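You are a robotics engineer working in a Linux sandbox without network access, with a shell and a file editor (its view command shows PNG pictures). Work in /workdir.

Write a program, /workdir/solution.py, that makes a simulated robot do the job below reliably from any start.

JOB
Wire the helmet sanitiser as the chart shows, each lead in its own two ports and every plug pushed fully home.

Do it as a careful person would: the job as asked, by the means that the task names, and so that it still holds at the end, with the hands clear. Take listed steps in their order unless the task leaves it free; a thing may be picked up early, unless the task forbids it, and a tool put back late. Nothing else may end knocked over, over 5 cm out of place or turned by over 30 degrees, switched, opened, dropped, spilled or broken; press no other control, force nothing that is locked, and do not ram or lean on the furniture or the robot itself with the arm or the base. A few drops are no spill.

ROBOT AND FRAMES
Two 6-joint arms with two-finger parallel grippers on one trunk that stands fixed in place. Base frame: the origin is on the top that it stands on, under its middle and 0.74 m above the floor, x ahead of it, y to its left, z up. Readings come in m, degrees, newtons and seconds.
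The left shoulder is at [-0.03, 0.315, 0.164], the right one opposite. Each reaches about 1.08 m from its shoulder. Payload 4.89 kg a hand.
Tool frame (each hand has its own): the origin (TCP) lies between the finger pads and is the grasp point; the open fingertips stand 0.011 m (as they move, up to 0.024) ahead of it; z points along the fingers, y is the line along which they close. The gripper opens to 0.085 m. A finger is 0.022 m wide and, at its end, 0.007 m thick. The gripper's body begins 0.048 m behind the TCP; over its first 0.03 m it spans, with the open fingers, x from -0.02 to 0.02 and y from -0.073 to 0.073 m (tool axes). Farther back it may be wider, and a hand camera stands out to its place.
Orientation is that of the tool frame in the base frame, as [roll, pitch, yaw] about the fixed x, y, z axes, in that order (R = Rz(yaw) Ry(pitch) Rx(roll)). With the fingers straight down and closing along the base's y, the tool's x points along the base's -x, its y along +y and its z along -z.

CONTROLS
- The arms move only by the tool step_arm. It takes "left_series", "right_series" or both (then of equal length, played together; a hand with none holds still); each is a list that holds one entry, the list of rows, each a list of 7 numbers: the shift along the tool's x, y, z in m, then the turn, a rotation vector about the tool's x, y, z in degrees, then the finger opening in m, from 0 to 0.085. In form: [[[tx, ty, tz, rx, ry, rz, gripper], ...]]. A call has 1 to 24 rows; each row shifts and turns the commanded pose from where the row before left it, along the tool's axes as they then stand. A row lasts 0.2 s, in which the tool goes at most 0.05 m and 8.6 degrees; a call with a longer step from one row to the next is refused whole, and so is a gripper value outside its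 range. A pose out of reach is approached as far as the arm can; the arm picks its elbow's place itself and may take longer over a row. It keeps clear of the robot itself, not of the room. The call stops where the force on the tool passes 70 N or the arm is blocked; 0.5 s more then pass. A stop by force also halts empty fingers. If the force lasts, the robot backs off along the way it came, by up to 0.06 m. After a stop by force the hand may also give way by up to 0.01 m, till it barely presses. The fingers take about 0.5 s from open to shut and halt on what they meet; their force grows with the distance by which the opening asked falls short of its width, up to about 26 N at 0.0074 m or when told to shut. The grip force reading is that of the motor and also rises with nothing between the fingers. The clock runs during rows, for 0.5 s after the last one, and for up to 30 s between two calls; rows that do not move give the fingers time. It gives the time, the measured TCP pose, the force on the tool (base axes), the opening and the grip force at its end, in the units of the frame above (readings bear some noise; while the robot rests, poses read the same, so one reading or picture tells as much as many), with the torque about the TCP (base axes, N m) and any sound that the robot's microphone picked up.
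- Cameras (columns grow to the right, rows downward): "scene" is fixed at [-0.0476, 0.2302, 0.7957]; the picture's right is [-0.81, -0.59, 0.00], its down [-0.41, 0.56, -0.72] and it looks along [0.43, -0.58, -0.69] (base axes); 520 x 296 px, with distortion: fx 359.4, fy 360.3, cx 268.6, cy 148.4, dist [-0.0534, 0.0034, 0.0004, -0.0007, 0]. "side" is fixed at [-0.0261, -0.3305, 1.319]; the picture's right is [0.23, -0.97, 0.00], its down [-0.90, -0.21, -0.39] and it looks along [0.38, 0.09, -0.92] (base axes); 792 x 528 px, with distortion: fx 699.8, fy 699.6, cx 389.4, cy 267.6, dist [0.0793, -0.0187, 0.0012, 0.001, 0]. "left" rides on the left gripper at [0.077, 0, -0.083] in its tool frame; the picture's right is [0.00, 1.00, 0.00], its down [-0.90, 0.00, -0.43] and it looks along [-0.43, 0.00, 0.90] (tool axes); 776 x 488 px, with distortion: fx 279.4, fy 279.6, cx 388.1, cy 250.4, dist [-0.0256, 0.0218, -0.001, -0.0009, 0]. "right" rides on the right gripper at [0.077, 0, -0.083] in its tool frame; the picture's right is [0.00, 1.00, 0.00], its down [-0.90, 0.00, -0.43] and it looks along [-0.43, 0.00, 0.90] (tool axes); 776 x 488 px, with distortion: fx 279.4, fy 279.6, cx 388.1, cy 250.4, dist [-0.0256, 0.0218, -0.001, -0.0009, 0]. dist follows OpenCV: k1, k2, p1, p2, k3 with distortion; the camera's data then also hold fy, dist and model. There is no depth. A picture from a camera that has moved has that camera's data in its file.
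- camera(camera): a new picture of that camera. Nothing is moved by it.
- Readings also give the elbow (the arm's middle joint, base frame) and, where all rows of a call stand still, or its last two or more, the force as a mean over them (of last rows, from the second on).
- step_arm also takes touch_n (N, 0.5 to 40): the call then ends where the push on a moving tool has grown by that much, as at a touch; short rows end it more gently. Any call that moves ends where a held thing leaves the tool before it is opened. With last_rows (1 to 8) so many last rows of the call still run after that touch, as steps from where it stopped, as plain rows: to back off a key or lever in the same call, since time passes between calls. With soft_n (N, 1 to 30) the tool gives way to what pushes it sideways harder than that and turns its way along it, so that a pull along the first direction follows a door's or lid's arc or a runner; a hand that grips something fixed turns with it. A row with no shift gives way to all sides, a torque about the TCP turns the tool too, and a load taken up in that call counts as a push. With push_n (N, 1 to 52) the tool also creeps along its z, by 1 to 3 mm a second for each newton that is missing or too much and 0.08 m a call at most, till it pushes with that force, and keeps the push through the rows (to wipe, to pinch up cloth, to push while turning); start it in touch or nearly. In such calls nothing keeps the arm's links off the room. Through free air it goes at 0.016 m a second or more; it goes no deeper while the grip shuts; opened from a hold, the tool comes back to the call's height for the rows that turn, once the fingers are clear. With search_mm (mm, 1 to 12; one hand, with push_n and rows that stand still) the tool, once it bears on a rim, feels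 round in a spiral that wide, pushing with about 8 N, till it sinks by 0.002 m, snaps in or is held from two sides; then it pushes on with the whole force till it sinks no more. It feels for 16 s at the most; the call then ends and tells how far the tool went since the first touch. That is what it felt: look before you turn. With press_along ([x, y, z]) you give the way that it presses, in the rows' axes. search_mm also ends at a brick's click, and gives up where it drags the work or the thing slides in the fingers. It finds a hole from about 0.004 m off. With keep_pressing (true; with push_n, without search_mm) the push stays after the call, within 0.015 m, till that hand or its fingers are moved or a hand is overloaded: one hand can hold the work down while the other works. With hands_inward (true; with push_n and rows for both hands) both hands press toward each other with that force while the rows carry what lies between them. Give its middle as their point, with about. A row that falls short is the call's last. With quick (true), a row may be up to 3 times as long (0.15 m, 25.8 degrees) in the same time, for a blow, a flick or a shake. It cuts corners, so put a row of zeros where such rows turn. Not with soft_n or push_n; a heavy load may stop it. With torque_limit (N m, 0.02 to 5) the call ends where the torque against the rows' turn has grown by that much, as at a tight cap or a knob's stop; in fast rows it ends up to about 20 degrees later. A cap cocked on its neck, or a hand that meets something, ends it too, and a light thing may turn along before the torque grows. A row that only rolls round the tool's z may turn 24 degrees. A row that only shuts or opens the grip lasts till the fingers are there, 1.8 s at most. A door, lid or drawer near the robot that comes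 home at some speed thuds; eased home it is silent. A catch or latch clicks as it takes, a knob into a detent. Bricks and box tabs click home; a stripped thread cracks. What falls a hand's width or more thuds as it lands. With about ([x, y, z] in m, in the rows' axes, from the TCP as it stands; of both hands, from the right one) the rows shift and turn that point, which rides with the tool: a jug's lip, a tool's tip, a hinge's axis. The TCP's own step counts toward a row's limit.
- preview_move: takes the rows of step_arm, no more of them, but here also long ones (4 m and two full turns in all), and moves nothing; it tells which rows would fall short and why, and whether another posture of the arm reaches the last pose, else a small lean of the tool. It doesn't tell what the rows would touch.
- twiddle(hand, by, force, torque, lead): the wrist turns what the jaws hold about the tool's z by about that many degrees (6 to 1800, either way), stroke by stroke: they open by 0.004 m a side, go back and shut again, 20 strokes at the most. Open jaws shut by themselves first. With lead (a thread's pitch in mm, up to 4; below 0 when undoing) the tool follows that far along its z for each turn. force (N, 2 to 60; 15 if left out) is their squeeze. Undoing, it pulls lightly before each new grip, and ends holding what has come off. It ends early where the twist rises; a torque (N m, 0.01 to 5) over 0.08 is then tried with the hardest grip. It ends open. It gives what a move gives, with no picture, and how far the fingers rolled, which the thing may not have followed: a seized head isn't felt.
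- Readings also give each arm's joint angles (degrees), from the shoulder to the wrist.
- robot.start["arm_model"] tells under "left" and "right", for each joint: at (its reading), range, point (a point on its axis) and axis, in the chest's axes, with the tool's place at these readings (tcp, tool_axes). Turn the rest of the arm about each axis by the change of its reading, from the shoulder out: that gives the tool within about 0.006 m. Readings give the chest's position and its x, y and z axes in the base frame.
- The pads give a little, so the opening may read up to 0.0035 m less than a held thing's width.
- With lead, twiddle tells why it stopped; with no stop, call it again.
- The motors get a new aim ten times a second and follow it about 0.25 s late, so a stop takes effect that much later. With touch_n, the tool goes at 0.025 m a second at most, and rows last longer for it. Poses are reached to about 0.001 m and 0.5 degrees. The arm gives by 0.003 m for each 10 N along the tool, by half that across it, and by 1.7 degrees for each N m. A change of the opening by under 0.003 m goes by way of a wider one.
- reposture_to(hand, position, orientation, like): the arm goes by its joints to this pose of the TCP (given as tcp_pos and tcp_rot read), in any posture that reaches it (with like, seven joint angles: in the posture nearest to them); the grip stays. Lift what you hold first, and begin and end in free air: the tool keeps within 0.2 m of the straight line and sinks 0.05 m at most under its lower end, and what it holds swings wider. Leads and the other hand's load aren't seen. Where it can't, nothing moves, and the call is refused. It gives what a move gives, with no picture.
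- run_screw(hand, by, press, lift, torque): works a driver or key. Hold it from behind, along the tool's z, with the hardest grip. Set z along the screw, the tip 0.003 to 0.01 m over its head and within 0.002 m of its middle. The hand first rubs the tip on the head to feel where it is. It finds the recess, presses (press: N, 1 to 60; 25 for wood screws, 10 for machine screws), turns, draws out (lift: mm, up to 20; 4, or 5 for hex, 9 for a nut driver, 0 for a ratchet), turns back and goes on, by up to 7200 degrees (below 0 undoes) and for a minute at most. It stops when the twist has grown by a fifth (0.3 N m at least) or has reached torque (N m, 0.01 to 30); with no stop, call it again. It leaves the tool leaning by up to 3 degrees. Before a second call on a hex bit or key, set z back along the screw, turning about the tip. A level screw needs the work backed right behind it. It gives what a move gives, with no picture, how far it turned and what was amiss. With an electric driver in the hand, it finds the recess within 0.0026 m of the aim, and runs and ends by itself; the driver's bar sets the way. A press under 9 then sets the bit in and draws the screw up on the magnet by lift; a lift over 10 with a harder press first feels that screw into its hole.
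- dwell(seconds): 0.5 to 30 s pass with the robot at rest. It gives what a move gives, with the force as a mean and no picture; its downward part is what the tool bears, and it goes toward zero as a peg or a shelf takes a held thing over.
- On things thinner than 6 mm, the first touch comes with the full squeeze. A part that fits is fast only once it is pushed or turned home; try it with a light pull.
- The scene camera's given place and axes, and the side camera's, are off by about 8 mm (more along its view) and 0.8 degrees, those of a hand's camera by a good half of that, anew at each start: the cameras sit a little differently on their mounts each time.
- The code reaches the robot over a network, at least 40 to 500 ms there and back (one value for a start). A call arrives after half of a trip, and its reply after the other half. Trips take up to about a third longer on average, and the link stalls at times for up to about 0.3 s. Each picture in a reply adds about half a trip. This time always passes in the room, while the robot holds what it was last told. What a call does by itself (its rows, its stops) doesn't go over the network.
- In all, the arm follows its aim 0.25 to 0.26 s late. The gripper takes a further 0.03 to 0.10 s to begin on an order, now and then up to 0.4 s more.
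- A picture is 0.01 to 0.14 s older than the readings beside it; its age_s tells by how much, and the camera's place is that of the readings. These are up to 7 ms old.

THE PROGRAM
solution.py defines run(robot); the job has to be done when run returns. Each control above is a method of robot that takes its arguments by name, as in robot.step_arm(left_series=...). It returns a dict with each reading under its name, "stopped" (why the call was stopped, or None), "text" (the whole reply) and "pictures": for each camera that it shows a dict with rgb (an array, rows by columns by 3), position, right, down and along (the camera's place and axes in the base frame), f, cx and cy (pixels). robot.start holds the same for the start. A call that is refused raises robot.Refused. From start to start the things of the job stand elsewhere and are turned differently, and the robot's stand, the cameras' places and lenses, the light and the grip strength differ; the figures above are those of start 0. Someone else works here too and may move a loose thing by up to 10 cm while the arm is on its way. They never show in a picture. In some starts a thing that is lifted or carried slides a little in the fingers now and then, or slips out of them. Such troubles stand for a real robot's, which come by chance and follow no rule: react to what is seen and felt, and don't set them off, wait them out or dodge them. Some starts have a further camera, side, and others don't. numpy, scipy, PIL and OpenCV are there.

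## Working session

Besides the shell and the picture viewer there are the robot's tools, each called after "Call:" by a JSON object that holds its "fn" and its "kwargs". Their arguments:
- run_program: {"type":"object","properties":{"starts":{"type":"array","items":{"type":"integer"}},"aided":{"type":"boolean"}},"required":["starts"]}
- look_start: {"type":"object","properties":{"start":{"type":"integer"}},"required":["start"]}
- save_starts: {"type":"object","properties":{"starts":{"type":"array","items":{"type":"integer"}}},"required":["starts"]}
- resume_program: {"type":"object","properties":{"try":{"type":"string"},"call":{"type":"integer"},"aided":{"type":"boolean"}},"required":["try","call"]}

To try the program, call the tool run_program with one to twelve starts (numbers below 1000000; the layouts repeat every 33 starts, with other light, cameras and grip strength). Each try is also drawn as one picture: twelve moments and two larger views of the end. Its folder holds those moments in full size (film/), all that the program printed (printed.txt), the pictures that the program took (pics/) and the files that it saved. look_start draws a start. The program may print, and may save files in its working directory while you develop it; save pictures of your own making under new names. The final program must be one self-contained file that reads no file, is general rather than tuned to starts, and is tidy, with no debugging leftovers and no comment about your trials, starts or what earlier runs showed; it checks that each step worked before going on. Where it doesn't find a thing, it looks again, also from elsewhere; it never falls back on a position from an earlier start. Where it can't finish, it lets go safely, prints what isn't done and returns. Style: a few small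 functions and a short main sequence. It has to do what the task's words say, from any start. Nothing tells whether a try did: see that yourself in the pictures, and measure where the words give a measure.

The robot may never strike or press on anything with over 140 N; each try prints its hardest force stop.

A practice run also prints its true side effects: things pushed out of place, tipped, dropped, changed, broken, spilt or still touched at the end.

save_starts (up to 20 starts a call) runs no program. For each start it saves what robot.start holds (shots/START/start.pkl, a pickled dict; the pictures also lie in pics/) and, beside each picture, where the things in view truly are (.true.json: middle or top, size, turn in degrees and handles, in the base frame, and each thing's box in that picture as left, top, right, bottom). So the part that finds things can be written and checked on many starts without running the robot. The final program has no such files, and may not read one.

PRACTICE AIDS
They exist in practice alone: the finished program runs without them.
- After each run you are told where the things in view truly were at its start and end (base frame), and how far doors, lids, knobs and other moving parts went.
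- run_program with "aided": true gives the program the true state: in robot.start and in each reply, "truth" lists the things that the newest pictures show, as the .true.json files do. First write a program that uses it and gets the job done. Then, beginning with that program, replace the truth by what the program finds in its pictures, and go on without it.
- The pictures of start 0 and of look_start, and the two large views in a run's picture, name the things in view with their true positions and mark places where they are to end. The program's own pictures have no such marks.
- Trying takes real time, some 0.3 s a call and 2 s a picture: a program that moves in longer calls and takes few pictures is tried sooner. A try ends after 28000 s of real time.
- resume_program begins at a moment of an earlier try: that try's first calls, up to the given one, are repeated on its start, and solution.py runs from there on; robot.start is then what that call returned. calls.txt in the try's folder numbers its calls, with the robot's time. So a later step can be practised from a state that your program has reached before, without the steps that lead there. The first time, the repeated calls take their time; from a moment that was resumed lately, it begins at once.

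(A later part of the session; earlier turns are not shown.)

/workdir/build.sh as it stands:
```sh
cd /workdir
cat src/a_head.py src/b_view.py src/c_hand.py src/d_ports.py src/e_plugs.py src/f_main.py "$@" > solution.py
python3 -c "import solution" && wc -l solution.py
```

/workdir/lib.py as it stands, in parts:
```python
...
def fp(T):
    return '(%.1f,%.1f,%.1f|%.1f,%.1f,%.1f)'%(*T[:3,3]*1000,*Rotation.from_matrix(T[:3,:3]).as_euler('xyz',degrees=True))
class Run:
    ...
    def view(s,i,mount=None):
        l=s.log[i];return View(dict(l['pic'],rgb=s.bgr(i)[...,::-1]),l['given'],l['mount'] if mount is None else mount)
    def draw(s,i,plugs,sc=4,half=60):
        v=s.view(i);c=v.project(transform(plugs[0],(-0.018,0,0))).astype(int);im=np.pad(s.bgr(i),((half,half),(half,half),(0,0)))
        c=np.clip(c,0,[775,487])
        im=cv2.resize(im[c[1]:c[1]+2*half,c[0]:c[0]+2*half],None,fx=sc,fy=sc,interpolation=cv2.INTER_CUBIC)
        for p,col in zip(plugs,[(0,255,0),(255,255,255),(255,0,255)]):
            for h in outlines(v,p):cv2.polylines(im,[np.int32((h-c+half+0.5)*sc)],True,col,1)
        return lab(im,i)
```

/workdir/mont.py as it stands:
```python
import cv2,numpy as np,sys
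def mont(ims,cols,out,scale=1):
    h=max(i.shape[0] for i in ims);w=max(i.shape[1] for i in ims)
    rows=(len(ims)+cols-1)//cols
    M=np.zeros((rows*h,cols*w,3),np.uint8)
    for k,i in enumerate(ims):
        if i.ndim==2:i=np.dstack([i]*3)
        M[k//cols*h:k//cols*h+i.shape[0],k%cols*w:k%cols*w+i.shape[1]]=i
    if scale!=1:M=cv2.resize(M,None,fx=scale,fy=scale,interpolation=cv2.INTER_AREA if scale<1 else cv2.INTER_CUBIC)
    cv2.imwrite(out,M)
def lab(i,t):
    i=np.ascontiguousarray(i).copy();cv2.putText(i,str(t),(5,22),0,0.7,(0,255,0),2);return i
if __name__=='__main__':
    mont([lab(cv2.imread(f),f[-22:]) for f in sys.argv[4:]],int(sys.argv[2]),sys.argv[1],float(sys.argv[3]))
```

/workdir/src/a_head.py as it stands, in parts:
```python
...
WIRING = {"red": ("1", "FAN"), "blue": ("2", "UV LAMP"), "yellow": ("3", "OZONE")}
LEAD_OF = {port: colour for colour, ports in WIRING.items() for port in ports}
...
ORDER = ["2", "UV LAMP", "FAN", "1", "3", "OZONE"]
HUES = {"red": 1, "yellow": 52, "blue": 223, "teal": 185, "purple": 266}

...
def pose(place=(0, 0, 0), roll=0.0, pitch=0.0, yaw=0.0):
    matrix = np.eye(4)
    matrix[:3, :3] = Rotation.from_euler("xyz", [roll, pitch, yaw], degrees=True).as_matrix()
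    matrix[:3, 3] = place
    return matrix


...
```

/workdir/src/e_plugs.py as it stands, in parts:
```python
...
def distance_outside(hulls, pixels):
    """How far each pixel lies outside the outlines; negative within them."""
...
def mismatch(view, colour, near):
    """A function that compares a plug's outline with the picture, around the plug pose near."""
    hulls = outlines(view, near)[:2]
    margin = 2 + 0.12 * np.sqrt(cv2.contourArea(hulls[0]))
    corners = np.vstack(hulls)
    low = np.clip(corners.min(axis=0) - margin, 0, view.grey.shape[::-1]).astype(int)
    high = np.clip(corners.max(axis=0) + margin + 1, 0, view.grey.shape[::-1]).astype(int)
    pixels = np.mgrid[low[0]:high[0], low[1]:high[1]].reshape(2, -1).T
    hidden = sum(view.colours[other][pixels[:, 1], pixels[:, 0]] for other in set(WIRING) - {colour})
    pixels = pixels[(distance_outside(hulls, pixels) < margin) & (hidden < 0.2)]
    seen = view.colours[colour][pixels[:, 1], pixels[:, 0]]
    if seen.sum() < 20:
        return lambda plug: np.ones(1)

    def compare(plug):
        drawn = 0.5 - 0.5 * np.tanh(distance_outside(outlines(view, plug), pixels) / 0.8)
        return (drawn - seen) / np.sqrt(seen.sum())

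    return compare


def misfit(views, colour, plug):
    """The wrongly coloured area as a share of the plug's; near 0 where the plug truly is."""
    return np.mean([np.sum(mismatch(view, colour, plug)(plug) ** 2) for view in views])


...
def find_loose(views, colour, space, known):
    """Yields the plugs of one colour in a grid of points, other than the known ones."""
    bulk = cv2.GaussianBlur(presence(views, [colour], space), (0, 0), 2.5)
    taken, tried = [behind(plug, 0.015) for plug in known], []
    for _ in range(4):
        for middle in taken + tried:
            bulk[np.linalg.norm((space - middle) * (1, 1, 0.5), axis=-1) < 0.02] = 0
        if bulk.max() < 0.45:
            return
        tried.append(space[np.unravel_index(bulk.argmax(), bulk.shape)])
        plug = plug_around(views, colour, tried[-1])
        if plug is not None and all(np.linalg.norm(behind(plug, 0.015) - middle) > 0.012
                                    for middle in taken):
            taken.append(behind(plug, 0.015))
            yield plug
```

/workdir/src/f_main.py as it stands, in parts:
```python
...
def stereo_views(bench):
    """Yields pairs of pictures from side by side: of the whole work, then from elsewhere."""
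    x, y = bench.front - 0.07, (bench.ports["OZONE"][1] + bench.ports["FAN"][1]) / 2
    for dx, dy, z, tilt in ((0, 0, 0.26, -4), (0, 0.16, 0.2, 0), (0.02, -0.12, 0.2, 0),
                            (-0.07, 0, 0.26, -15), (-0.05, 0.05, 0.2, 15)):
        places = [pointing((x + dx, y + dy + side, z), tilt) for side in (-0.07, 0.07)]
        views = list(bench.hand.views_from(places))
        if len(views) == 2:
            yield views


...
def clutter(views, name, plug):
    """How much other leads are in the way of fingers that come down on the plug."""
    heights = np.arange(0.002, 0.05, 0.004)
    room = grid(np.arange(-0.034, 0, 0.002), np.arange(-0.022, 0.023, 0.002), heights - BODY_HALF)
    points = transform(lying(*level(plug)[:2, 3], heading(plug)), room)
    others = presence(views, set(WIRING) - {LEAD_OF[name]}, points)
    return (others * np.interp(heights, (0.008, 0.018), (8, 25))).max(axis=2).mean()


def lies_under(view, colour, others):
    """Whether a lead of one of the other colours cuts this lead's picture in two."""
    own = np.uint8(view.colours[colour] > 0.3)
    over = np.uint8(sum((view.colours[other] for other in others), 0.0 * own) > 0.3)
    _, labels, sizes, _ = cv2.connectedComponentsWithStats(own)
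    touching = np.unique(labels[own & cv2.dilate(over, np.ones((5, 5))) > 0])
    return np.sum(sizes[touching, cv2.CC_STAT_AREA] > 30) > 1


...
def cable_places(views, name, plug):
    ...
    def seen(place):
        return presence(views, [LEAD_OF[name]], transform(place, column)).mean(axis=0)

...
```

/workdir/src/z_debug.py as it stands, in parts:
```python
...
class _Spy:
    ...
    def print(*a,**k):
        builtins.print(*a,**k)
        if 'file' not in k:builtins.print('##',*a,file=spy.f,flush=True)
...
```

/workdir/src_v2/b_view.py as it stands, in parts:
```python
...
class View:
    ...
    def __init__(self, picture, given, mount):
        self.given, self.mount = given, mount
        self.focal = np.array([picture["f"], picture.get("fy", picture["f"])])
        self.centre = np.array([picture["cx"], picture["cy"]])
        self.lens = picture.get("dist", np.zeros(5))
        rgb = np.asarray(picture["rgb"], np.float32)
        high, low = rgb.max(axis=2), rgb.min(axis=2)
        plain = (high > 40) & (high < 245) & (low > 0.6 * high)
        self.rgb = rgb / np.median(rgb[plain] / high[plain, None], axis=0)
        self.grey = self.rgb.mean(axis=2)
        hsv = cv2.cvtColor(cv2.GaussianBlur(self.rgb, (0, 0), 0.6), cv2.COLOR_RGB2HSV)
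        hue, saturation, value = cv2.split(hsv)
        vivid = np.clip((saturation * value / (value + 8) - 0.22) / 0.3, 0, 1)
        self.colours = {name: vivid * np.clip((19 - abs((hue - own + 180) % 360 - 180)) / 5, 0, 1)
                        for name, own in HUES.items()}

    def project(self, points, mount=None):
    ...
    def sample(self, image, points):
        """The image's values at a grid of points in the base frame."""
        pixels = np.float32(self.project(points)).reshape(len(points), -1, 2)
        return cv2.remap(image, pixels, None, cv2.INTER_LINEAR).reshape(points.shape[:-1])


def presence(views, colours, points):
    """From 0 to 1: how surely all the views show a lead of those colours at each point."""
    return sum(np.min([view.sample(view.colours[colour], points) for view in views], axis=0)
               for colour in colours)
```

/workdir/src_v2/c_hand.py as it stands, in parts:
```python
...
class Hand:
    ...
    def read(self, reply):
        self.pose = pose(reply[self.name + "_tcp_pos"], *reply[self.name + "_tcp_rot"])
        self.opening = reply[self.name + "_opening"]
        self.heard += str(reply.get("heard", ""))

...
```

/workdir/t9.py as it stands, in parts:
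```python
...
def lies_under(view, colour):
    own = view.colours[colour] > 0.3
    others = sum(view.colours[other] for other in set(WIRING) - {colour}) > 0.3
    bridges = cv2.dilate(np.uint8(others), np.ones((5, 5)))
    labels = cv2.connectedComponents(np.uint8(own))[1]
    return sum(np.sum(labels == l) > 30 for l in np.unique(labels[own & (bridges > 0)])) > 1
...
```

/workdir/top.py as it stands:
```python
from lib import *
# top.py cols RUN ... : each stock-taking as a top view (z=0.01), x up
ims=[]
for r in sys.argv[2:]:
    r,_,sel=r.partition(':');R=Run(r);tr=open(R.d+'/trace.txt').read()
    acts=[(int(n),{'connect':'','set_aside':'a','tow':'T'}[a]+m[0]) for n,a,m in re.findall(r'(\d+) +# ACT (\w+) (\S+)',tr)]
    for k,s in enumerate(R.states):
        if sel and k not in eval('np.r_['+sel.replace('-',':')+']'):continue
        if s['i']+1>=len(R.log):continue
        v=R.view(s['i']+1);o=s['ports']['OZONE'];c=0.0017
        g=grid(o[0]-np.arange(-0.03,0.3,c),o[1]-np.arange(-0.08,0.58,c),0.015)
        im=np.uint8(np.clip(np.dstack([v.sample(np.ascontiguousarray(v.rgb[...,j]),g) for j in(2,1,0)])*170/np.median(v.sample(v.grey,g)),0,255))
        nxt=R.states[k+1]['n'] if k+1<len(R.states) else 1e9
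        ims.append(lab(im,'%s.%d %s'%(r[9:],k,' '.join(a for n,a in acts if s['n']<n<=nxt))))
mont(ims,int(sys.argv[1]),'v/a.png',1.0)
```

```bash
cd /workdir && python3 rep.py 014; grep -n "ACT\|##\|'pop\|thud" runs/014_start34/trace.txt | cut -c1-170 | head -60; python3 top.py 4 014_start34
```

```text
start19 [2 F a3 1 U 3 O] grip 34 gap -1.1..0.3 err L4 R8 P6/6 none [] extra 0 touch 1 slide 0.7 presses 6
start20 [2 U F aO 1 3 O] grip 32 gap -0.7..0.9 err L4 R7 P8/5 none [] extra 0 touch 0 slide 0.8 presses 6
start25 [2 3 U F 1 O] grip 20 gap -0.9..0.1 err L3 R10 P7/6 none [] extra 0 touch 0 slide 0.7 presses 6
start26 [F 2 1 3 O U] grip 28 gap -2.0..0.2 err L2 R6 P7/6 none [] extra 0 touch 0 slide 0.7 presses 6
start29 [2 U aO F 1 3 O] grip 44 gap -1.7..0.6 err L5 R6 P6/5 none [] extra 0 touch 0 slide 0.6 presses 6
start31 [2 U F 1 3 O] grip 43 gap -1.5..0.8 err L3 R5 P6/5 none [] extra 0 touch 0 slide 0.8 presses 6
start34 [F aU aO 3 1 U O T2' 2' O'] grip 22 pop gap -1.5..3.3 err L18 R8 P8/7 none [32, 32, 32, 32, 40, 40, 42, 42, 44, 44, 46, 46, 48, 48, 54, 54, 56, 56, 58, 58, 60, 60, 62, 62, 70, 70, 76, 76, 82, 82, 84, 84, 86, 86, 88, 88, 93, 94, 95, 96, 97, 98, 100, 100, 102, 102, 105, 106, 107, 108, 109, 110, 112, 112, 114, 114, 116, 116, 118, 118, 123, 124, 125, 126, 127, 128, 130, 130, 132, 132, 134, 145] extra 48 touch 2 slide 0.8 presses 8
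start44 [F a1 2 U 3 TO O 1] grip 26 gap -1.2..0.3 err L3 R4 P10/8 none [] extra 0 touch 0 slide 0.5 presses 6
start50 [F aO aO 3 2 1 O U] grip 35 gap -1.4..0.7 err L2 R4 P6/5 none [] extra 0 touch 2 slide 0.6 presses 6
start51 [3 2 U F 1 O] grip 28 gap -0.8..1.3 err L3 R3 P5/8 none [] extra 0 touch 0 slide 1.2 presses 7
102:63   # ACT connect FAN left (278.1,-338.1,7.0|0.0,0.0,-3.9) (390.1,-364.7,40.1|0.0,0.0,0.0)
142:87   # ACT set_aside UV LAMP left (300.8,-124.5,7.0|0.0,0.0,12.5) (361.6,-188.7,7.0|0.0,0.0,0.0)
174:105   # ACT set_aside OZONE left (329.2,79.5,7.0|0.0,0.0,10.6) (344.6,83.3,7.0|0.0,0.0,0.0)
217:129   # ACT connect 3 left (360.1,-250.5,7.0|0.0,0.0,1.5) (389.8,-99.9,40.1|0.0,0.0,0.0)
289:177   # ACT connect 1 left (289.5,125.3,7.0|0.0,0.0,10.1) (389.6,10.5,40.1|0.0,0.0,0.0)
359:224   # ACT connect UV LAMP left (358.8,-187.1,7.0|0.0,0.0,-7.7) (390.2,-224.4,40.0|0.0,0.0,0.0)
429:271   # ACT connect OZONE left (344.3,81.3,7.0|0.0,0.0,16.5) (389.9,135.3,40.1|0.0,0.0,0.0)
533:## Looking again: the blue plug is not home in port 2
595:## Looking again: the blue plug is not home in port 2
681:## Looking again: the blue plug is not home in port 2
726:464   # ACT tow 2 right (244.4,-92.2,7.0|0.0,0.0,128.4) (281.7,-139.2,27.0|0.0,0.0,128.4)
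747:477   # ACT connect 2 right (314.2,-10.4,7.0|0.0,0.0,24.0) (389.7,-44.7,40.0|0.0,0.0,0.0)
793:## Looking again: the yellow plug is not where it was
794:510 move<let_go<wire_up r 4  536.5 [347.  134.3  59.9] [-179.8, 8.2, -176.7] f [-0.2, 0.8, -0.2] o 0.0139 21.9  {'heard': 'pop'}
812:520   # ACT connect OZONE right (379.2,158.0,7.0|0.0,0.0,19.1) (389.9,135.3,40.1|0.0,0.0,0.0)
```

View /workdir/v/a.png

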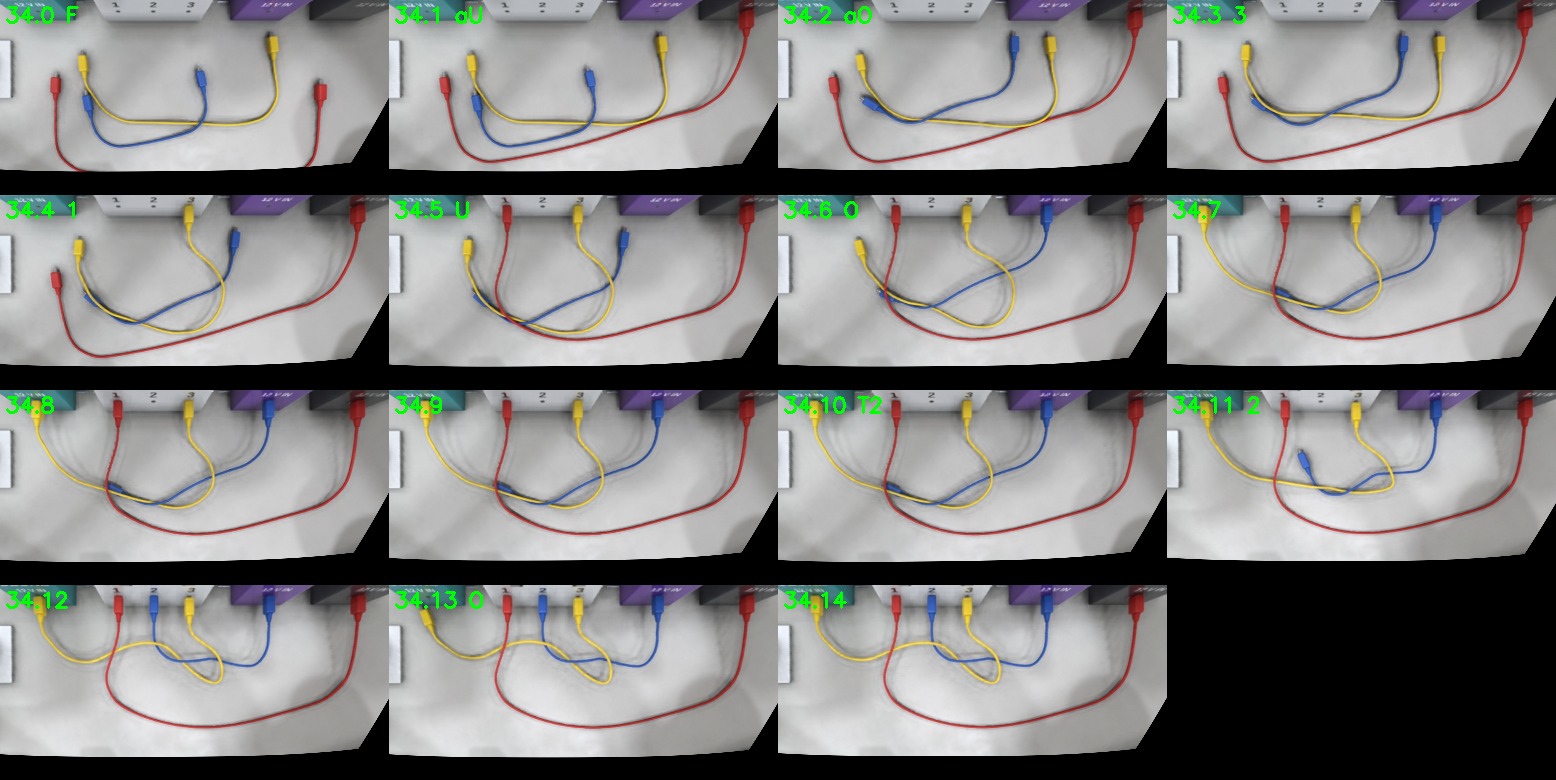

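```bash
cd /workdir && grep "options" runs/014_start34/trace.txt | head -11 | cut -c1-140;  grep "options\|ACT\|changed by" runs/014_start50/trace.txt | head -32 | cut -c1-140; sed -n 778,800p runs/014_start34/trace.txt | cut -c1-250; grep -B8 -A8 "search_mm': 2" runs/014_start51/trace.txt | cut -c1-330
```

```text
62   # options 1 connect 7.32 (390,11) set_aside 0.68 (362,3) tow 4.55 (181,140) clutter 0.00
62   # options FAN connect 0.20 (390,-365) set_aside 2.56 (345,-357) tow 4.53 (188,-346) clutter 0.00
62   # options 2 connect 1.62 (390,-45) set_aside 4.20 (362,-37) tow 2.92 (163,43) clutter 1.62
62   # options UV LAMP connect 2.71 (390,-224) set_aside 0.26 (362,-189) tow 4.53 (212,-144) clutter 0.00
62   # options OZONE connect 7.36 (390,135) set_aside 0.43 (345,91) tow 4.61 (201,-14) clutter 0.00
62   # options 3 connect 5.56 (390,-100) set_aside 0.27 (362,-165) tow 4.53 (271,-267) clutter 0.00
86   # options 1 connect 7.31 (390,11) set_aside 0.68 (362,91) tow 4.57 (160,111) clutter 0.00
86   # options 2 connect 1.79 (390,-45) set_aside 4.37 (362,-37) tow 2.77 (151,45) clutter 1.79
86   # options UV LAMP connect 2.77 (390,-224) set_aside 0.26 (362,-189) tow 4.53 (212,-144) clutter 0.00
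86   # options OZONE connect 7.57 (390,135) set_aside 0.48 (345,83) tow 4.60 (206,-6) clutter 0.00
86   # options 3 connect 5.56 (390,-100) set_aside 0.27 (362,-165) tow 4.53 (271,-267) clutter 0.00
62   # options 1 connect 7.75 (389,10) set_aside 0.37 (361,91) tow 4.53 (251,149) clutter 0.00
62   # options FAN connect 0.20 (389,-365) set_aside 2.57 (344,-357) tow 4.53 (163,-321) clutter 0.00
62   # options 2 connect 0.97 (390,-45) set_aside 3.52 (361,-37) tow 3.56 (220,15) clutter 0.97
62   # options UV LAMP connect 1.55 (389,-225) set_aside 2.54 (361,-189) tow 4.53 (261,-188) clutter 0.00
62   # options OZONE connect 6.26 (389,135) set_aside 0.25 (344,67) tow 4.53 (226,56) clutter 0.00
62   # options 3 connect 0.40 (389,-100) set_aside 2.59 (361,-269) tow 4.53 (288,-276) clutter 0.00
63   # ACT connect FAN left (252.4,-334.2,7.0|0.0,0.0,-12.8) (389.0,-364.9,40.1|0.0,0.0,0.0)
87   # options 1 connect 7.91 (389,10) set_aside 0.36 (361,91) tow 4.54 (236,130) clutter 0.00
87   # options 2 connect 0.75 (390,-45) set_aside 3.30 (361,-37) tow 3.79 (210,12) clutter 0.75
87   # options UV LAMP connect 1.68 (389,-225) set_aside 2.54 (361,-189) tow 4.53 (261,-188) clutter 0.00
87   # options 3 connect 0.40 (389,-100) set_aside 2.59 (361,-269) tow 4.53 (289,-282) clutter 0.00
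87   # options OZONE connect 5.90 (389,135) set_aside 0.26 (344,67) tow 4.53 (226,56) clutter 0.00
88   # ACT set_aside OZONE left (316.2,66.2,7.0|0.0,0.0,11.1) (344.0,67.1,7.0|0.0,0.0,0.0)
96 move<feel<set_aside l 13 {'touch_n': 5} 125.3 [321.2  66.5  26.3] [-180.0, 7.9, 179.9] f [0.0, -0.1, 0.4] o 0.0137 34.9 stopped in row 13
105   # options 1 connect 5.90 (389,10) set_aside 0.52 (361,91) tow 4.56 (216,127) clutter 0.00
105   # options 2 connect 0.60 (390,-45) set_aside 2.55 (361,-37) tow 4.54 (211,4) clutter 0.00
105   # options UV LAMP connect 2.40 (389,-225) set_aside 2.54 (361,-189) tow 4.53 (261,-188) clutter 0.00
105   # options OZONE connect 5.84 (389,135) set_aside 0.24 (344,67) tow 4.54 (243,72) clutter 0.00
105   # options 3 connect 0.40 (389,-100) set_aside 2.59 (361,-269) tow 4.53 (287,-275) clutter 0.00
106   # ACT set_aside OZONE left (343.6,66.9,7.0|0.0,0.0,1.2) (344.0,67.1,7.0|0.0,0.0,0.0)
114 move<feel<set_aside l 13 {'touch_n': 5} 152.0 [321.8  68.   26.4] [179.9, 7.9, 179.2] f [-0.9, 0.5, 0.3] o 0.0138 34.7 stopped in row 13
123   # options 1 connect 5.90 (389,10) set_aside 0.55 (361,91) tow 4.60 (176,105) clutter 0.00
123   # options 2 connect 0.60 (390,-45) set_aside 2.55 (361,-37) tow 6.43 (204,-5) clutter 0.00
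123   # options UV LAMP connect 2.51 (389,-225) set_aside 2.54 (361,-189) tow 4.53 (260,-187) clutter 0.00
123   # options OZONE connect 5.73 (389,135) set_aside 0.24 (344,67) tow 4.54 (243,74) clutter 0.00
123   # options 3 connect 0.40 (389,-100) set_aside 2.59 (361,-269) tow 4.54 (277,-274) clutter 0.00
124   # ACT connect 3 left (376.2,-258.5,7.0|0.0,0.0,5.0) (389.5,-99.7,40.1|0.0,0.0,0.0)
146   # options 1 connect 4.87 (389,10) set_aside 2.99 (361,27) tow 8.29 (190,97) clutter 0.00
146   # options 2 connect 0.60 (390,-45) set_aside 2.55 (361,-37) tow 4.54 (212,4) clutter 0.00
146   # options UV LAMP connect 0.70 (389,-225) set_aside 2.54 (361,-189) tow 4.53 (261,-187) clutter 0.00
146   # options OZONE connect 6.27 (389,135) set_aside 3.03 (344,67) tow 6.25 (196,103) clutter 0.48
147   # ACT connect 2 left (310.0,26.2,7.0|0.0,0.0,12.7) (389.5,-45.0,39.9|0.0,0.0,0.0)
500   # fit_plug plug_at2 red (389.6,10.8,40.1|0.0,0.0,0.0) d(-0.0,0.3,0.0|0.0,0.0,0.0) err 0.030
500   # fit_plug plug_at2 red (392.2,-365.5,40.1|0.0,0.0,0.0) d(2.2,-0.8,0.0|0.0,0.0,0.0) err 0.047
500   # fit_plug plug_at2 yellow (386.6,-100.2,40.1|0.0,0.0,0.0) d(-3.2,-0.2,0.0|0.0,0.0,0.0) err 0.045
501 reaches<views_from<make_sure r every row is in reach
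502 move<views_from<make_sure r 8  528.1 [340.1 135.8  98.1] [180.0, 12.0, 179.9] f [-0.4, -0.4, -0.3] o 0.0279 0.0  
503 views_from<make_sure<wire_up PIC 143 r(375,10,40;-1,0) r(375,-365,40;0,0) y(374,134,40;3,0) y(371,-100,40;1,-1) b(375,-45,40;0,-1) b(375,-225,40;1,0)
503   # fit_plug plug_at1 yellow (388.0,133.7,40.1|0.0,0.0,0.0) d(-1.9,-1.6,0.0|0.0,0.0,0.0) err 0.065
504 reaches<ready_to_carry<make_sure r every row is in reach
505 move<take_hold<make_sure r 4  530.0 [341.6 134.   85.2] [-179.9, 8.3, 180.0] f [0.1, -0.2, 0.4] o 0.0279 0.0  
506 refit<take_hold<make_sure PIC 144 r(375,10,40;-1,0) r(375,-365,40;0,0) y(374,134,40;3,0) y(371,-100,40;1,-1) b(375,-45,40;0,-1) b(375,-225,40;1,0)
506   # fit_plug refit1 yellow (388.5,135.2,40.1|0.0,0.0,3.3) d(0.5,1.5,0.0|0.0,0.0,3.3) err 0.024
507 move<feel<take_hold r 12 {'touch_n': 5} 533.3 [366.5 134.5  60.3] [-179.8, 8.2, -176.7] f [-0.3, -0.3, 0.5] o 0.0279 0.0  
508 set_grip<take_hold<make_sure r 2  534.7 [366.4 134.2  60.3] [-179.8, 8.3, -176.8] f [-0.1, -0.8, 0.7] o 0.0139 21.7  
509 refit<take_hold<make_sure PIC 145 r(375,10,40;-1,0) r(375,-365,40;0,0) y(374,134,40;2,1) y(371,-100,40;1,-1) b(375,-45,40;0,-1) b(375,-225,40;1,0)
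509   # fit_plug refit yellow NONE 0.283
## Looking again: the yellow plug is not where it was
510 move<let_go<wire_up r 4  536.5 [347.  134.3  59.9] [-179.8, 8.2, -176.7] f [-0.2, 0.8, -0.2] o 0.0139 21.9  {'heard': 'pop'}
511 move<feel<let_go r 8 {'touch_n': 5} 538.7 [346.9 134.3  27.7] [-179.8, 8.3, -176.7] f [0.2, 0.0, 0.3] o 0.0139 21.7  
512 set_grip<release<let_go r 2  539.9 [346.9 134.3  27.7] [-179.8, 8.3, -176.7] f [-0.7, 0.5, -0.3] o 0.028 0.0  
513 move<release<let_go r 5  541.6 [343.3 133.9  90.2] [-179.8, 8.3, -176.7] f [0.9, -0.1, 0.0] o 0.028 0.1  
514 reaches<views_from<stereo_views r every row is in reach
515 move<views_from<stereo_views r 11  544.5 [ 317.3 -185.   259.6] [180.0, -3.9, -179.9] f [0.3, 0.1, -0.1] o 0.028 0.0  
516 views_from<stereo_views<take_stock PIC 146 r(375,10,40;-1,0) r(375,-365,40;0,0) y(367,155,7;20,0) y(371,-100,40;1,-1) b(375,-45,40;0,-1) b(375,-225,40;1,0)
211 reaches<ready_to_carry<make_sure l every row is in reach
212 move<take_hold<make_sure l 4  247.3 [339.1   9.7  85.7] [179.9, 8.1, -180.0] f [0.6, 1.2, -0.5] o 0.0283 0.1  
213 refit<take_hold<make_sure PIC 57 r(375,10,39;0,2) r(375,-365,40;0,0) y(375,135,40;0,0) y(375,-100,40;0,0) b(375,-45,40;-1,0) b(375,-225,40;0,-1)
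213   # fit_plug refit1 red (389.1,10.2,40.3|0.0,0.0,0.1) d(0.6,-0.1,0.0|0.0,0.0,0.1) err 0.019
214 move<feel<take_hold l 11 {'touch_n': 5} 250.5 [368.1  10.1  60.3] [180.0, 8.1, -180.0] f [0.5, -0.3, 0.3] o 0.0283 0.1  
215 set_grip<take_hold<make_sure l 2  251.7 [368.   10.   60.5] [180.0, 8.1, -180.0] f [0.4, -0.7, 0.6] o 0.0141 28.2  
216 refit<take_hold<make_sure PIC 58 r(375,10,39;0,2) r(375,-365,40;0,0) y(375,135,40;0,0) y(375,-100,40;0,0) b(375,-45,40;-1,0) b(375,-225,40;0,-1)
216   # fit_plug refit1 red (389.1,10.5,40.3|0.0,0.0,0.6) d(0.1,0.2,0.0|0.0,0.0,0.5) err 0.014
217 press<make_sure<wire_up l 10 {'push_n': 18, 'about': [-0.022046137766084398, 0.0005097243039171196, 0.02356758894467381], 'search_mm': 2} 269.3 [368.8  10.2  61.3] [179.4, 6.7, 179.5] f [-7.2, -6.5, -4.0] o 0.0141 27.6  {'the left tool went since the first touch': [0.0006, 0.0001, 0.0008]}
218 set_grip<release<make_sure l 2  270.9 [368.8  10.1  61.3] [179.4, 6.7, 179.5] f [0.2, 0.1, 0.5] o 0.0282 0.0  
219 move<release<make_sure l 3  272.2 [368.2  12.9  91.6] [179.7, 7.1, -179.9] f [-0.2, -0.6, -0.1] o 0.0282 0.1  
220 reaches<views_from<make_sure l every row is in reach
221 move<views_from<make_sure l 2  273.4 [342.6  12.2 100.1] [-179.5, 12.3, -179.3] f [0.1, -0.3, 1.7] o 0.0282 0.0  
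222 views_from<make_sure<wire_up PIC 59 r(375,10,40;0,0) r(375,-365,40;0,0) y(375,135,40;0,0) y(375,-100,40;0,0) b(375,-45,40;-1,0) b(375,-225,40;0,-1)
222   # fit_plug plug_at1 red (389.8,10.3,40.3|0.0,0.0,0.0) d(-0.0,0.1,0.0|0.0,0.0,0.0) err 0.014
223 reaches<views_from<make_sure l every row is in reach
224 move<views_from<make_sure l 3  275.0 [343.7 -42.8  99.5] [-179.6, 12.2, -179.3] f [0.1, -0.4, 0.2] o 0.0282 0.1  
```

```bash
cd /workdir && python3 top.py 4 014_start50:0-8 014_start44:0-8 014_start26:0,2,4,5 014_start31:0,2,4,5 014_start19:0,3,5,6
```

```text
(no output)
```

View /workdir/v/a.png

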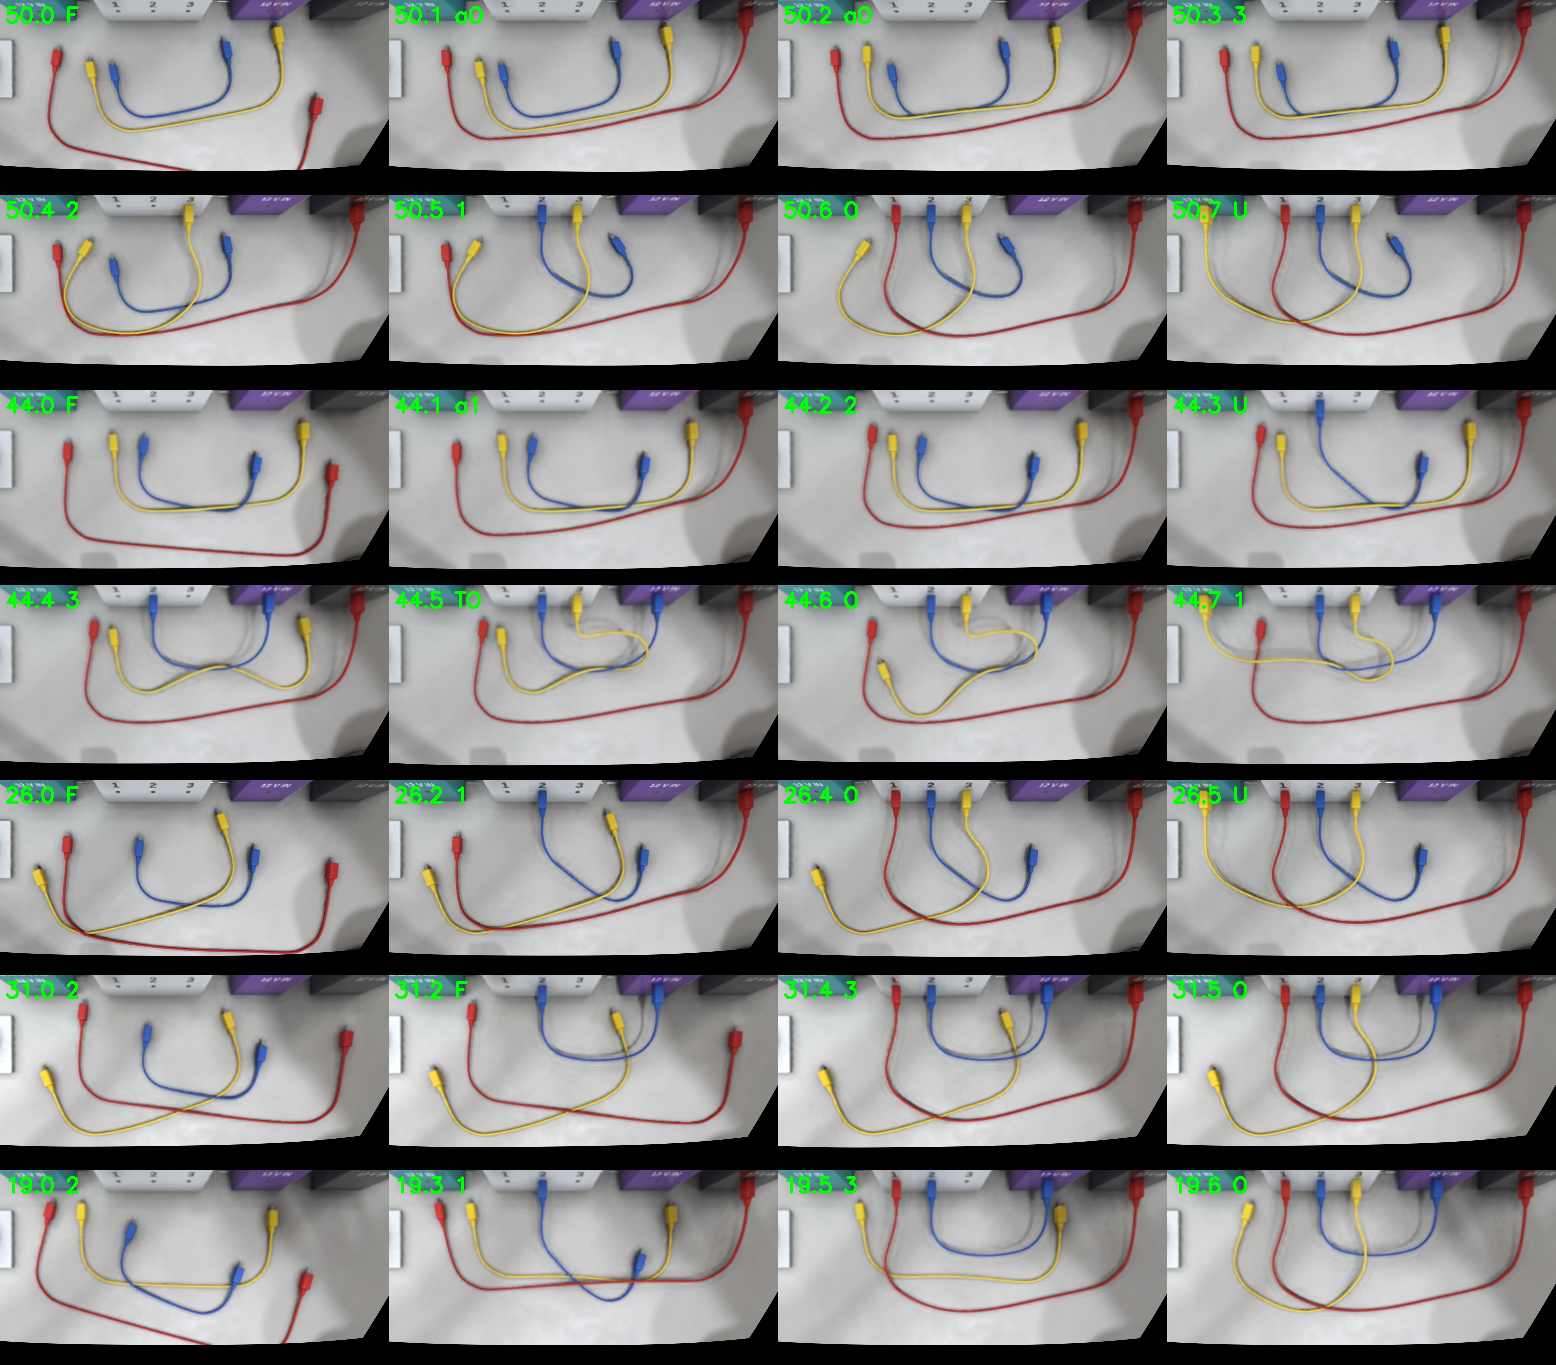

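```bash
cd /workdir && cat > t10.py <<'E'
from lib import *
R=Run('014_start34')
def tp(i,c,near):
    t=min([t for t in R.log[i]['truth'] if t['name'].startswith(c)],key=lambda t:abs(t['centre'][1]-near))
    return pose(t['centre'],0,90-t.get('tilt',90),t['yaw']-90)@pose((.015,0,0))
ims=[R.draw(145,[tp(145,'y',.135)],3,60),R.draw(143,[tp(143,'y',.135)],3,60)]
for i in(31,32,39,40,53,54,81,82,87,88):
    try:p=tp(i,'b',.05)
    except:continue
    ims.append(R.draw(i,[p],6,30));print(i,fp(p),misfit([R.view(i)],'blue',p).round(2))
mont(ims,4,'v/a.png',1.0)
E
python3 t10.py
```

```text
31 (251.8,71.1,7.0|0.0,0.0,54.0) 0.32
32 (251.8,71.1,7.0|0.0,0.0,54.0) 0.21
39 (252.8,70.3,7.0|0.0,0.0,49.0) 0.51
40 (252.8,70.3,7.0|0.0,0.0,49.0) 0.69
53 (252.8,70.3,7.0|0.0,0.0,49.0) 0.53
54 (252.8,70.3,7.0|0.0,0.0,49.0) 0.65
81 (257.8,33.4,7.0|0.0,0.0,63.0) 0.3
82 (257.8,33.4,7.0|0.0,0.0,63.0) 0.38
87 (257.8,33.4,7.0|0.0,0.0,63.0) 0.4
88 (257.8,33.4,7.0|0.0,0.0,63.0) 0.63
```

View /workdir/v/a.png

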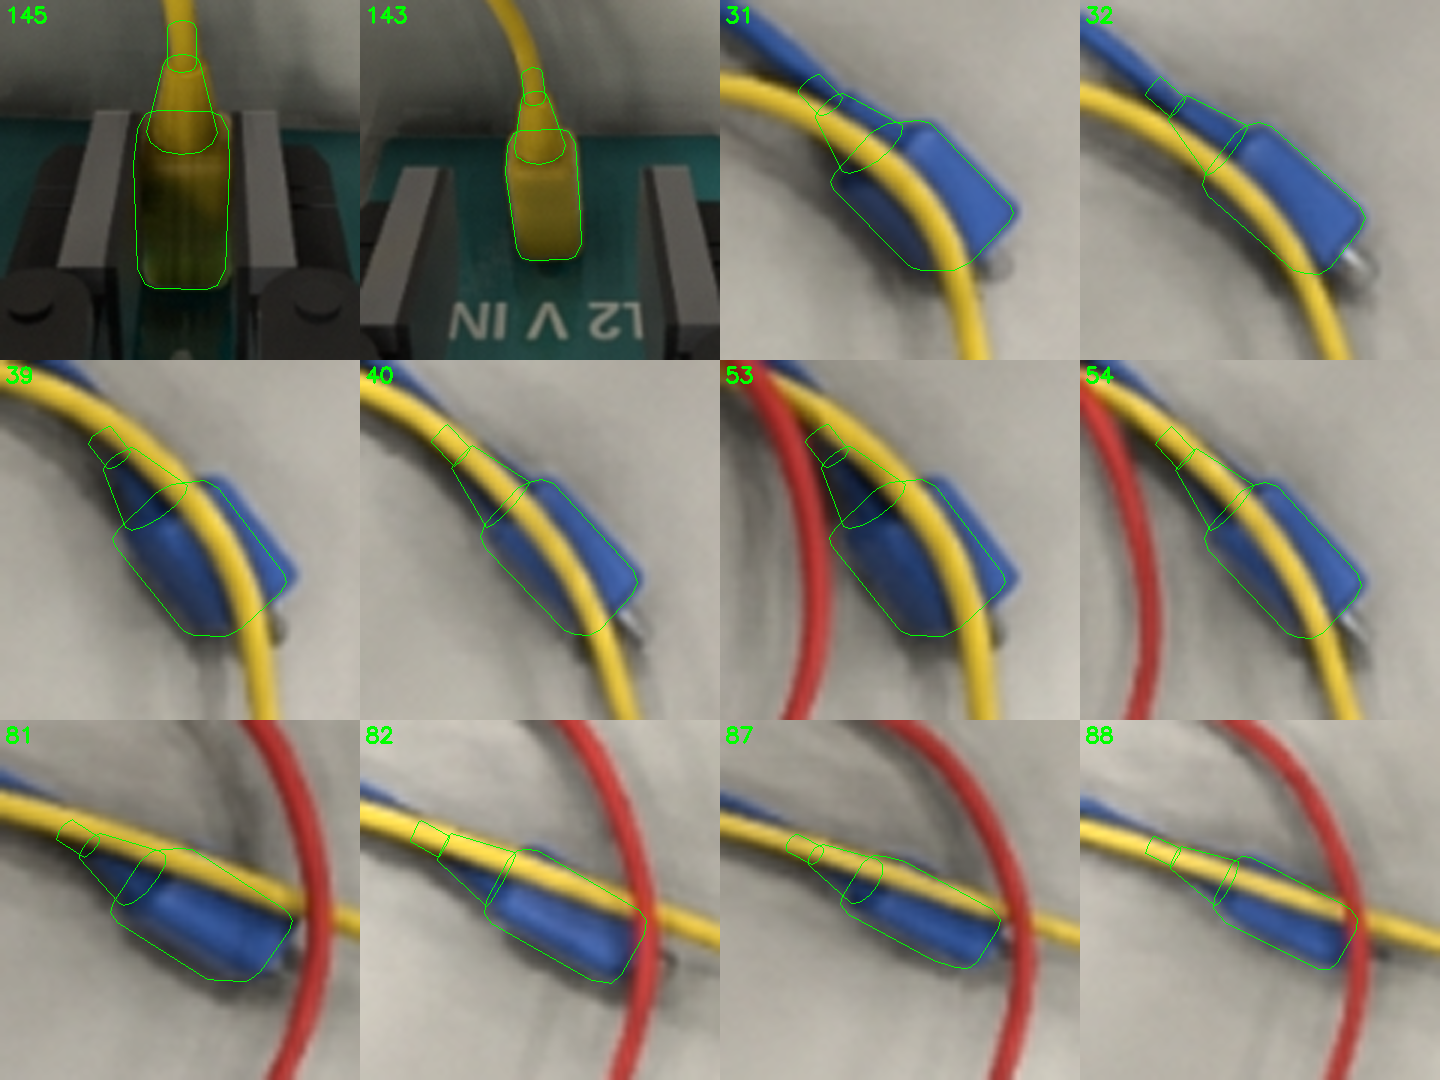

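```bash
cd /workdir && python3 - <<'E'
def edit(p,*pairs):
    s=open(p).read()
    for a,b in pairs:
        assert s.count(a)==1,(p,a,s.count(a))
        s=s.replace(a,b)
    open(p,'w').write(s)
open('ed.py','w').write('''def edit(p,*pairs):
    s=open(p).read()
    for a,b in pairs:
        assert s.count(a)==1,(p,a,s.count(a))
        s=s.replace(a,b)
    open(p,'w').write(s)
''')
edit('src/a_head.py',('''HUES = {"red": 1, "yellow": 52, "blue": 223, "teal": 185, "purple": 266}''',
'''# The middle and the half width of each colour's range of hues.
HUES = {"red": (1, 19), "yellow": (73, 40), "blue": (223, 19), "teal": (185, 19), "purple": (266, 19)}'''))
edit('src/b_view.py',('''        self.colours = {name: vivid * np.clip((19 - abs((hue - own + 180) % 360 - 180)) / 5, 0, 1)
                        for name, own in HUES.items()}
''','''        self.colours = {name: vivid * np.clip((half - abs((hue - own + 180) % 360 - 180)) / 5, 0, 1)
                        for name, (own, half) in HUES.items()}

    def around(self, colours):
        """The pixels of these colours, with their blurred edges."""
        seen = sum((self.colours[colour] for colour in colours), np.zeros(self.rgb.shape[:2]))
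        return cv2.dilate(seen, np.ones((5, 5))) > 0.3
'''),('''        self.grey = self.rgb.mean(axis=2)
''',''))
edit('src/e_plugs.py',('''    corners = np.vstack(hulls)
    low = np.clip(corners.min(axis=0) - margin, 0, view.grey.shape[::-1]).astype(int)
    high = np.clip(corners.max(axis=0) + margin + 1, 0, view.grey.shape[::-1]).astype(int)
''','''    corners, size = np.vstack(hulls), view.rgb.shape[1::-1]
    low = np.clip(corners.min(axis=0) - margin, 0, size).astype(int)
    high = np.clip(corners.max(axis=0) + margin + 1, 0, size).astype(int)
'''),('''    hidden = sum(view.colours[other][pixels[:, 1], pixels[:, 0]] for other in set(WIRING) - {colour})
    pixels = pixels[(distance_outside(hulls, pixels) < margin) & (hidden < 0.2)]
''','''    hidden = view.around(set(WIRING) - {colour})[pixels[:, 1], pixels[:, 0]]
    pixels = pixels[(distance_outside(hulls, pixels) < margin) & ~hidden]
'''))
E
cat > t11.py <<'E'
from lib import *
# re-evaluate the misfit of logged fits with the present code
o={}
for d in sorted(glob.glob(f'runs/{sys.argv[1]}_start*')):
    R=Run(d);cache={}
    for f in R.fits:
        if f['fit'] is None and f['who']!='refit':continue
        idx=range(f['i']-f['nv']+1,f['i']+1)
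        cache={i:cache.get(i) or R.view(i) for i in idx}
        e=misfit(list(cache.values()),f['colour'],f['guess'] if f['fit'] is None else f['fit'])
        o.setdefault((f['who'],f['nv'],f['colour']),[]).append((e,f['err'],d[9:],f['i']))
for k,v in sorted(o.items()):
    a=np.array([x[:2] for x in v]);print(k,len(v),'mean new/old',a.mean(0)*100,'max',a.max(0)*100,max(v)[2:])
E
python3 t10.py; time python3 t11.py 014
```

```text
31 (251.8,71.1,7.0|0.0,0.0,54.0) 0.09
32 (251.8,71.1,7.0|0.0,0.0,54.0) 0.01
39 (252.8,70.3,7.0|0.0,0.0,49.0) 0.35
40 (252.8,70.3,7.0|0.0,0.0,49.0) 0.29
53 (252.8,70.3,7.0|0.0,0.0,49.0) 0.29
54 (252.8,70.3,7.0|0.0,0.0,49.0) 0.27
81 (257.8,33.4,7.0|0.0,0.0,63.0) 0.21
82 (257.8,33.4,7.0|0.0,0.0,63.0) 0.13
87 (257.8,33.4,7.0|0.0,0.0,63.0) 0.2
88 (257.8,33.4,7.0|0.0,0.0,63.0) 0.13
('plug_around', 2, 'blue') 98 mean new/old [2.7 2.9] max [18. 18.] ('start34', 74)
('plug_around', 2, 'red') 74 mean new/old [1.7 1.7] max [2.8 2.8] ('start20', 18)
('plug_around', 2, 'yellow') 110 mean new/old [1.9 1.9] max [4.9 4.9] ('start29', 30)
('plug_at', 1, 'blue') 40 mean new/old [2.3 2.3] max [4. 4.] ('start44', 32)
('plug_at', 1, 'red') 44 mean new/old [3.4 3.4] max [8.1 8.1] ('start44', 22)
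('plug_at', 1, 'yellow') 46 mean new/old [2.6 2.5] max [6.4 6.5] ('start34', 143)
('plug_at', 2, 'blue') 100 mean new/old [2.6 2.6] max [4.9 4.9] ('start19', 52)
('plug_at', 2, 'red') 96 mean new/old [5. 5.] max [10.3 10.3] ('start44', 28)
('plug_at', 2, 'yellow') 62 mean new/old [2.8 2.9] max [7.9 8.1] ('start34', 130)
('refit', 1, 'blue') 62 mean new/old [1.6 1.6] max [4.2 4.2] ('start20', 26)
('refit', 1, 'red') 64 mean new/old [1.6 1.6] max [5.6 5.6] ('start25', 39)
('refit', 1, 'yellow') 79 mean new/old [2.9 3.2] max [ 9.6 28.3] ('start25', 27)
real	0m46.517s
user	0m45.689s
sys	0m0.867s
```

```bash
cd /workdir && python3 - <<'E'
from ed import edit
edit('top.py',('v.sample(v.grey,g)','v.sample(v.rgb.mean(axis=2),g)'))
edit('src/b_view.py',('''def presence(views, colours, points):
    """From 0 to 1: how surely all the views show a lead of those colours at each point."""
    return sum(np.min([view.sample(view.colours[colour], points) for view in views], axis=0)
               for colour in colours)
''','''def presence(views, colour, points, thin=False):
    """From 0 to 1: how surely all views show that lead, or just its thin parts, at the points."""
    masks = [view.colours[colour] for view in views]
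    if thin:
        masks = [cv2.morphologyEx(mask, cv2.MORPH_TOPHAT, np.ones((6, 6))) for mask in masks]
    return np.min([view.sample(mask, points) for view, mask in zip(views, masks)], axis=0)
'''))
edit('src/b_view.py',('np.ones((6, 6))','np.ones((7, 7))'))
edit('src/e_plugs.py',('presence(views, [colour], space)','presence(views, colour, space)'))
edit('src/f_main.py',
('for side in (-0.07, 0.07)','for side in (-0.09, 0.09)'),
('''    others = presence(views, set(WIRING) - {LEAD_OF[name]}, points)
    return (others * np.interp(heights, (0.008, 0.018), (8, 25))).max(axis=2).mean()
''','''    cables = sum(presence(views, other, points, True) for other in set(WIRING) - {LEAD_OF[name]})
    return (cables * np.interp(heights, (0.01, 0.018), (2, 25))).max(axis=2).mean()
'''),
('"""How much other leads are in','"""How much other cables are in'),
('presence(views, [LEAD_OF[name]], transform','presence(views, LEAD_OF[name], transform'),
('''    own = np.uint8(view.colours[colour] > 0.3)
    over = np.uint8(sum((view.colours[other] for other in others), 0.0 * own) > 0.3)
    _, labels, sizes, _ = cv2.connectedComponentsWithStats(own)
    touching = np.unique(labels[own & cv2.dilate(over, np.ones((5, 5))) > 0])
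''','''    own = view.colours[colour] > 0.3
    _, labels, sizes, _ = cv2.connectedComponentsWithStats(np.uint8(own))
    touching = np.unique(labels[own & view.around(others)])
'''))
E
cat > t12.py <<'E'
from lib import *
# clutter of each loose plug at each stock-taking
for d in sorted(glob.glob(f'runs/{sys.argv[1]}')):
    R=Run(d);o=[]
    for k,s in enumerate(R.states[:12]):
        F=[f for f in R.fits if f['i']==s['i']+1 and f['who'] in('plug_around','find_loose') and f['fit'] is not None]
        if not F:continue
        V=[R.view(s['i']),R.view(s['i']+1)]
        for f in F:
            c=clutter(V,WIRING[f['colour']][0],f['fit'])
            if c>0.1:o.append('%d:%s%.0f=%.2f'%(k,f['colour'][0],f['fit'][1,3]*1000,c))
    print(d[5:],*o)
E
python3 t12.py '01[34]*'
```

```text
013_start11
013_start13
013_start14
013_start15
013_start17 5:r3=0.68 6:r2=0.55 8:y-53=1.74 9:y-52=1.95 10:y-52=1.94 11:y-53=1.47
013_start18 0:b-203=0.23 1:b-202=0.50 2:b-203=0.31 3:b-204=0.28 4:b-204=0.27
014_start19 0:b-245=1.27 1:b-241=1.56 2:b-242=1.92
014_start20
014_start25 0:y-261=0.13
014_start26
014_start29
014_start31
014_start34 0:b73=0.76 1:b73=0.92 2:b72=1.16
014_start44
014_start50
014_start51 0:b-204=0.19
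```

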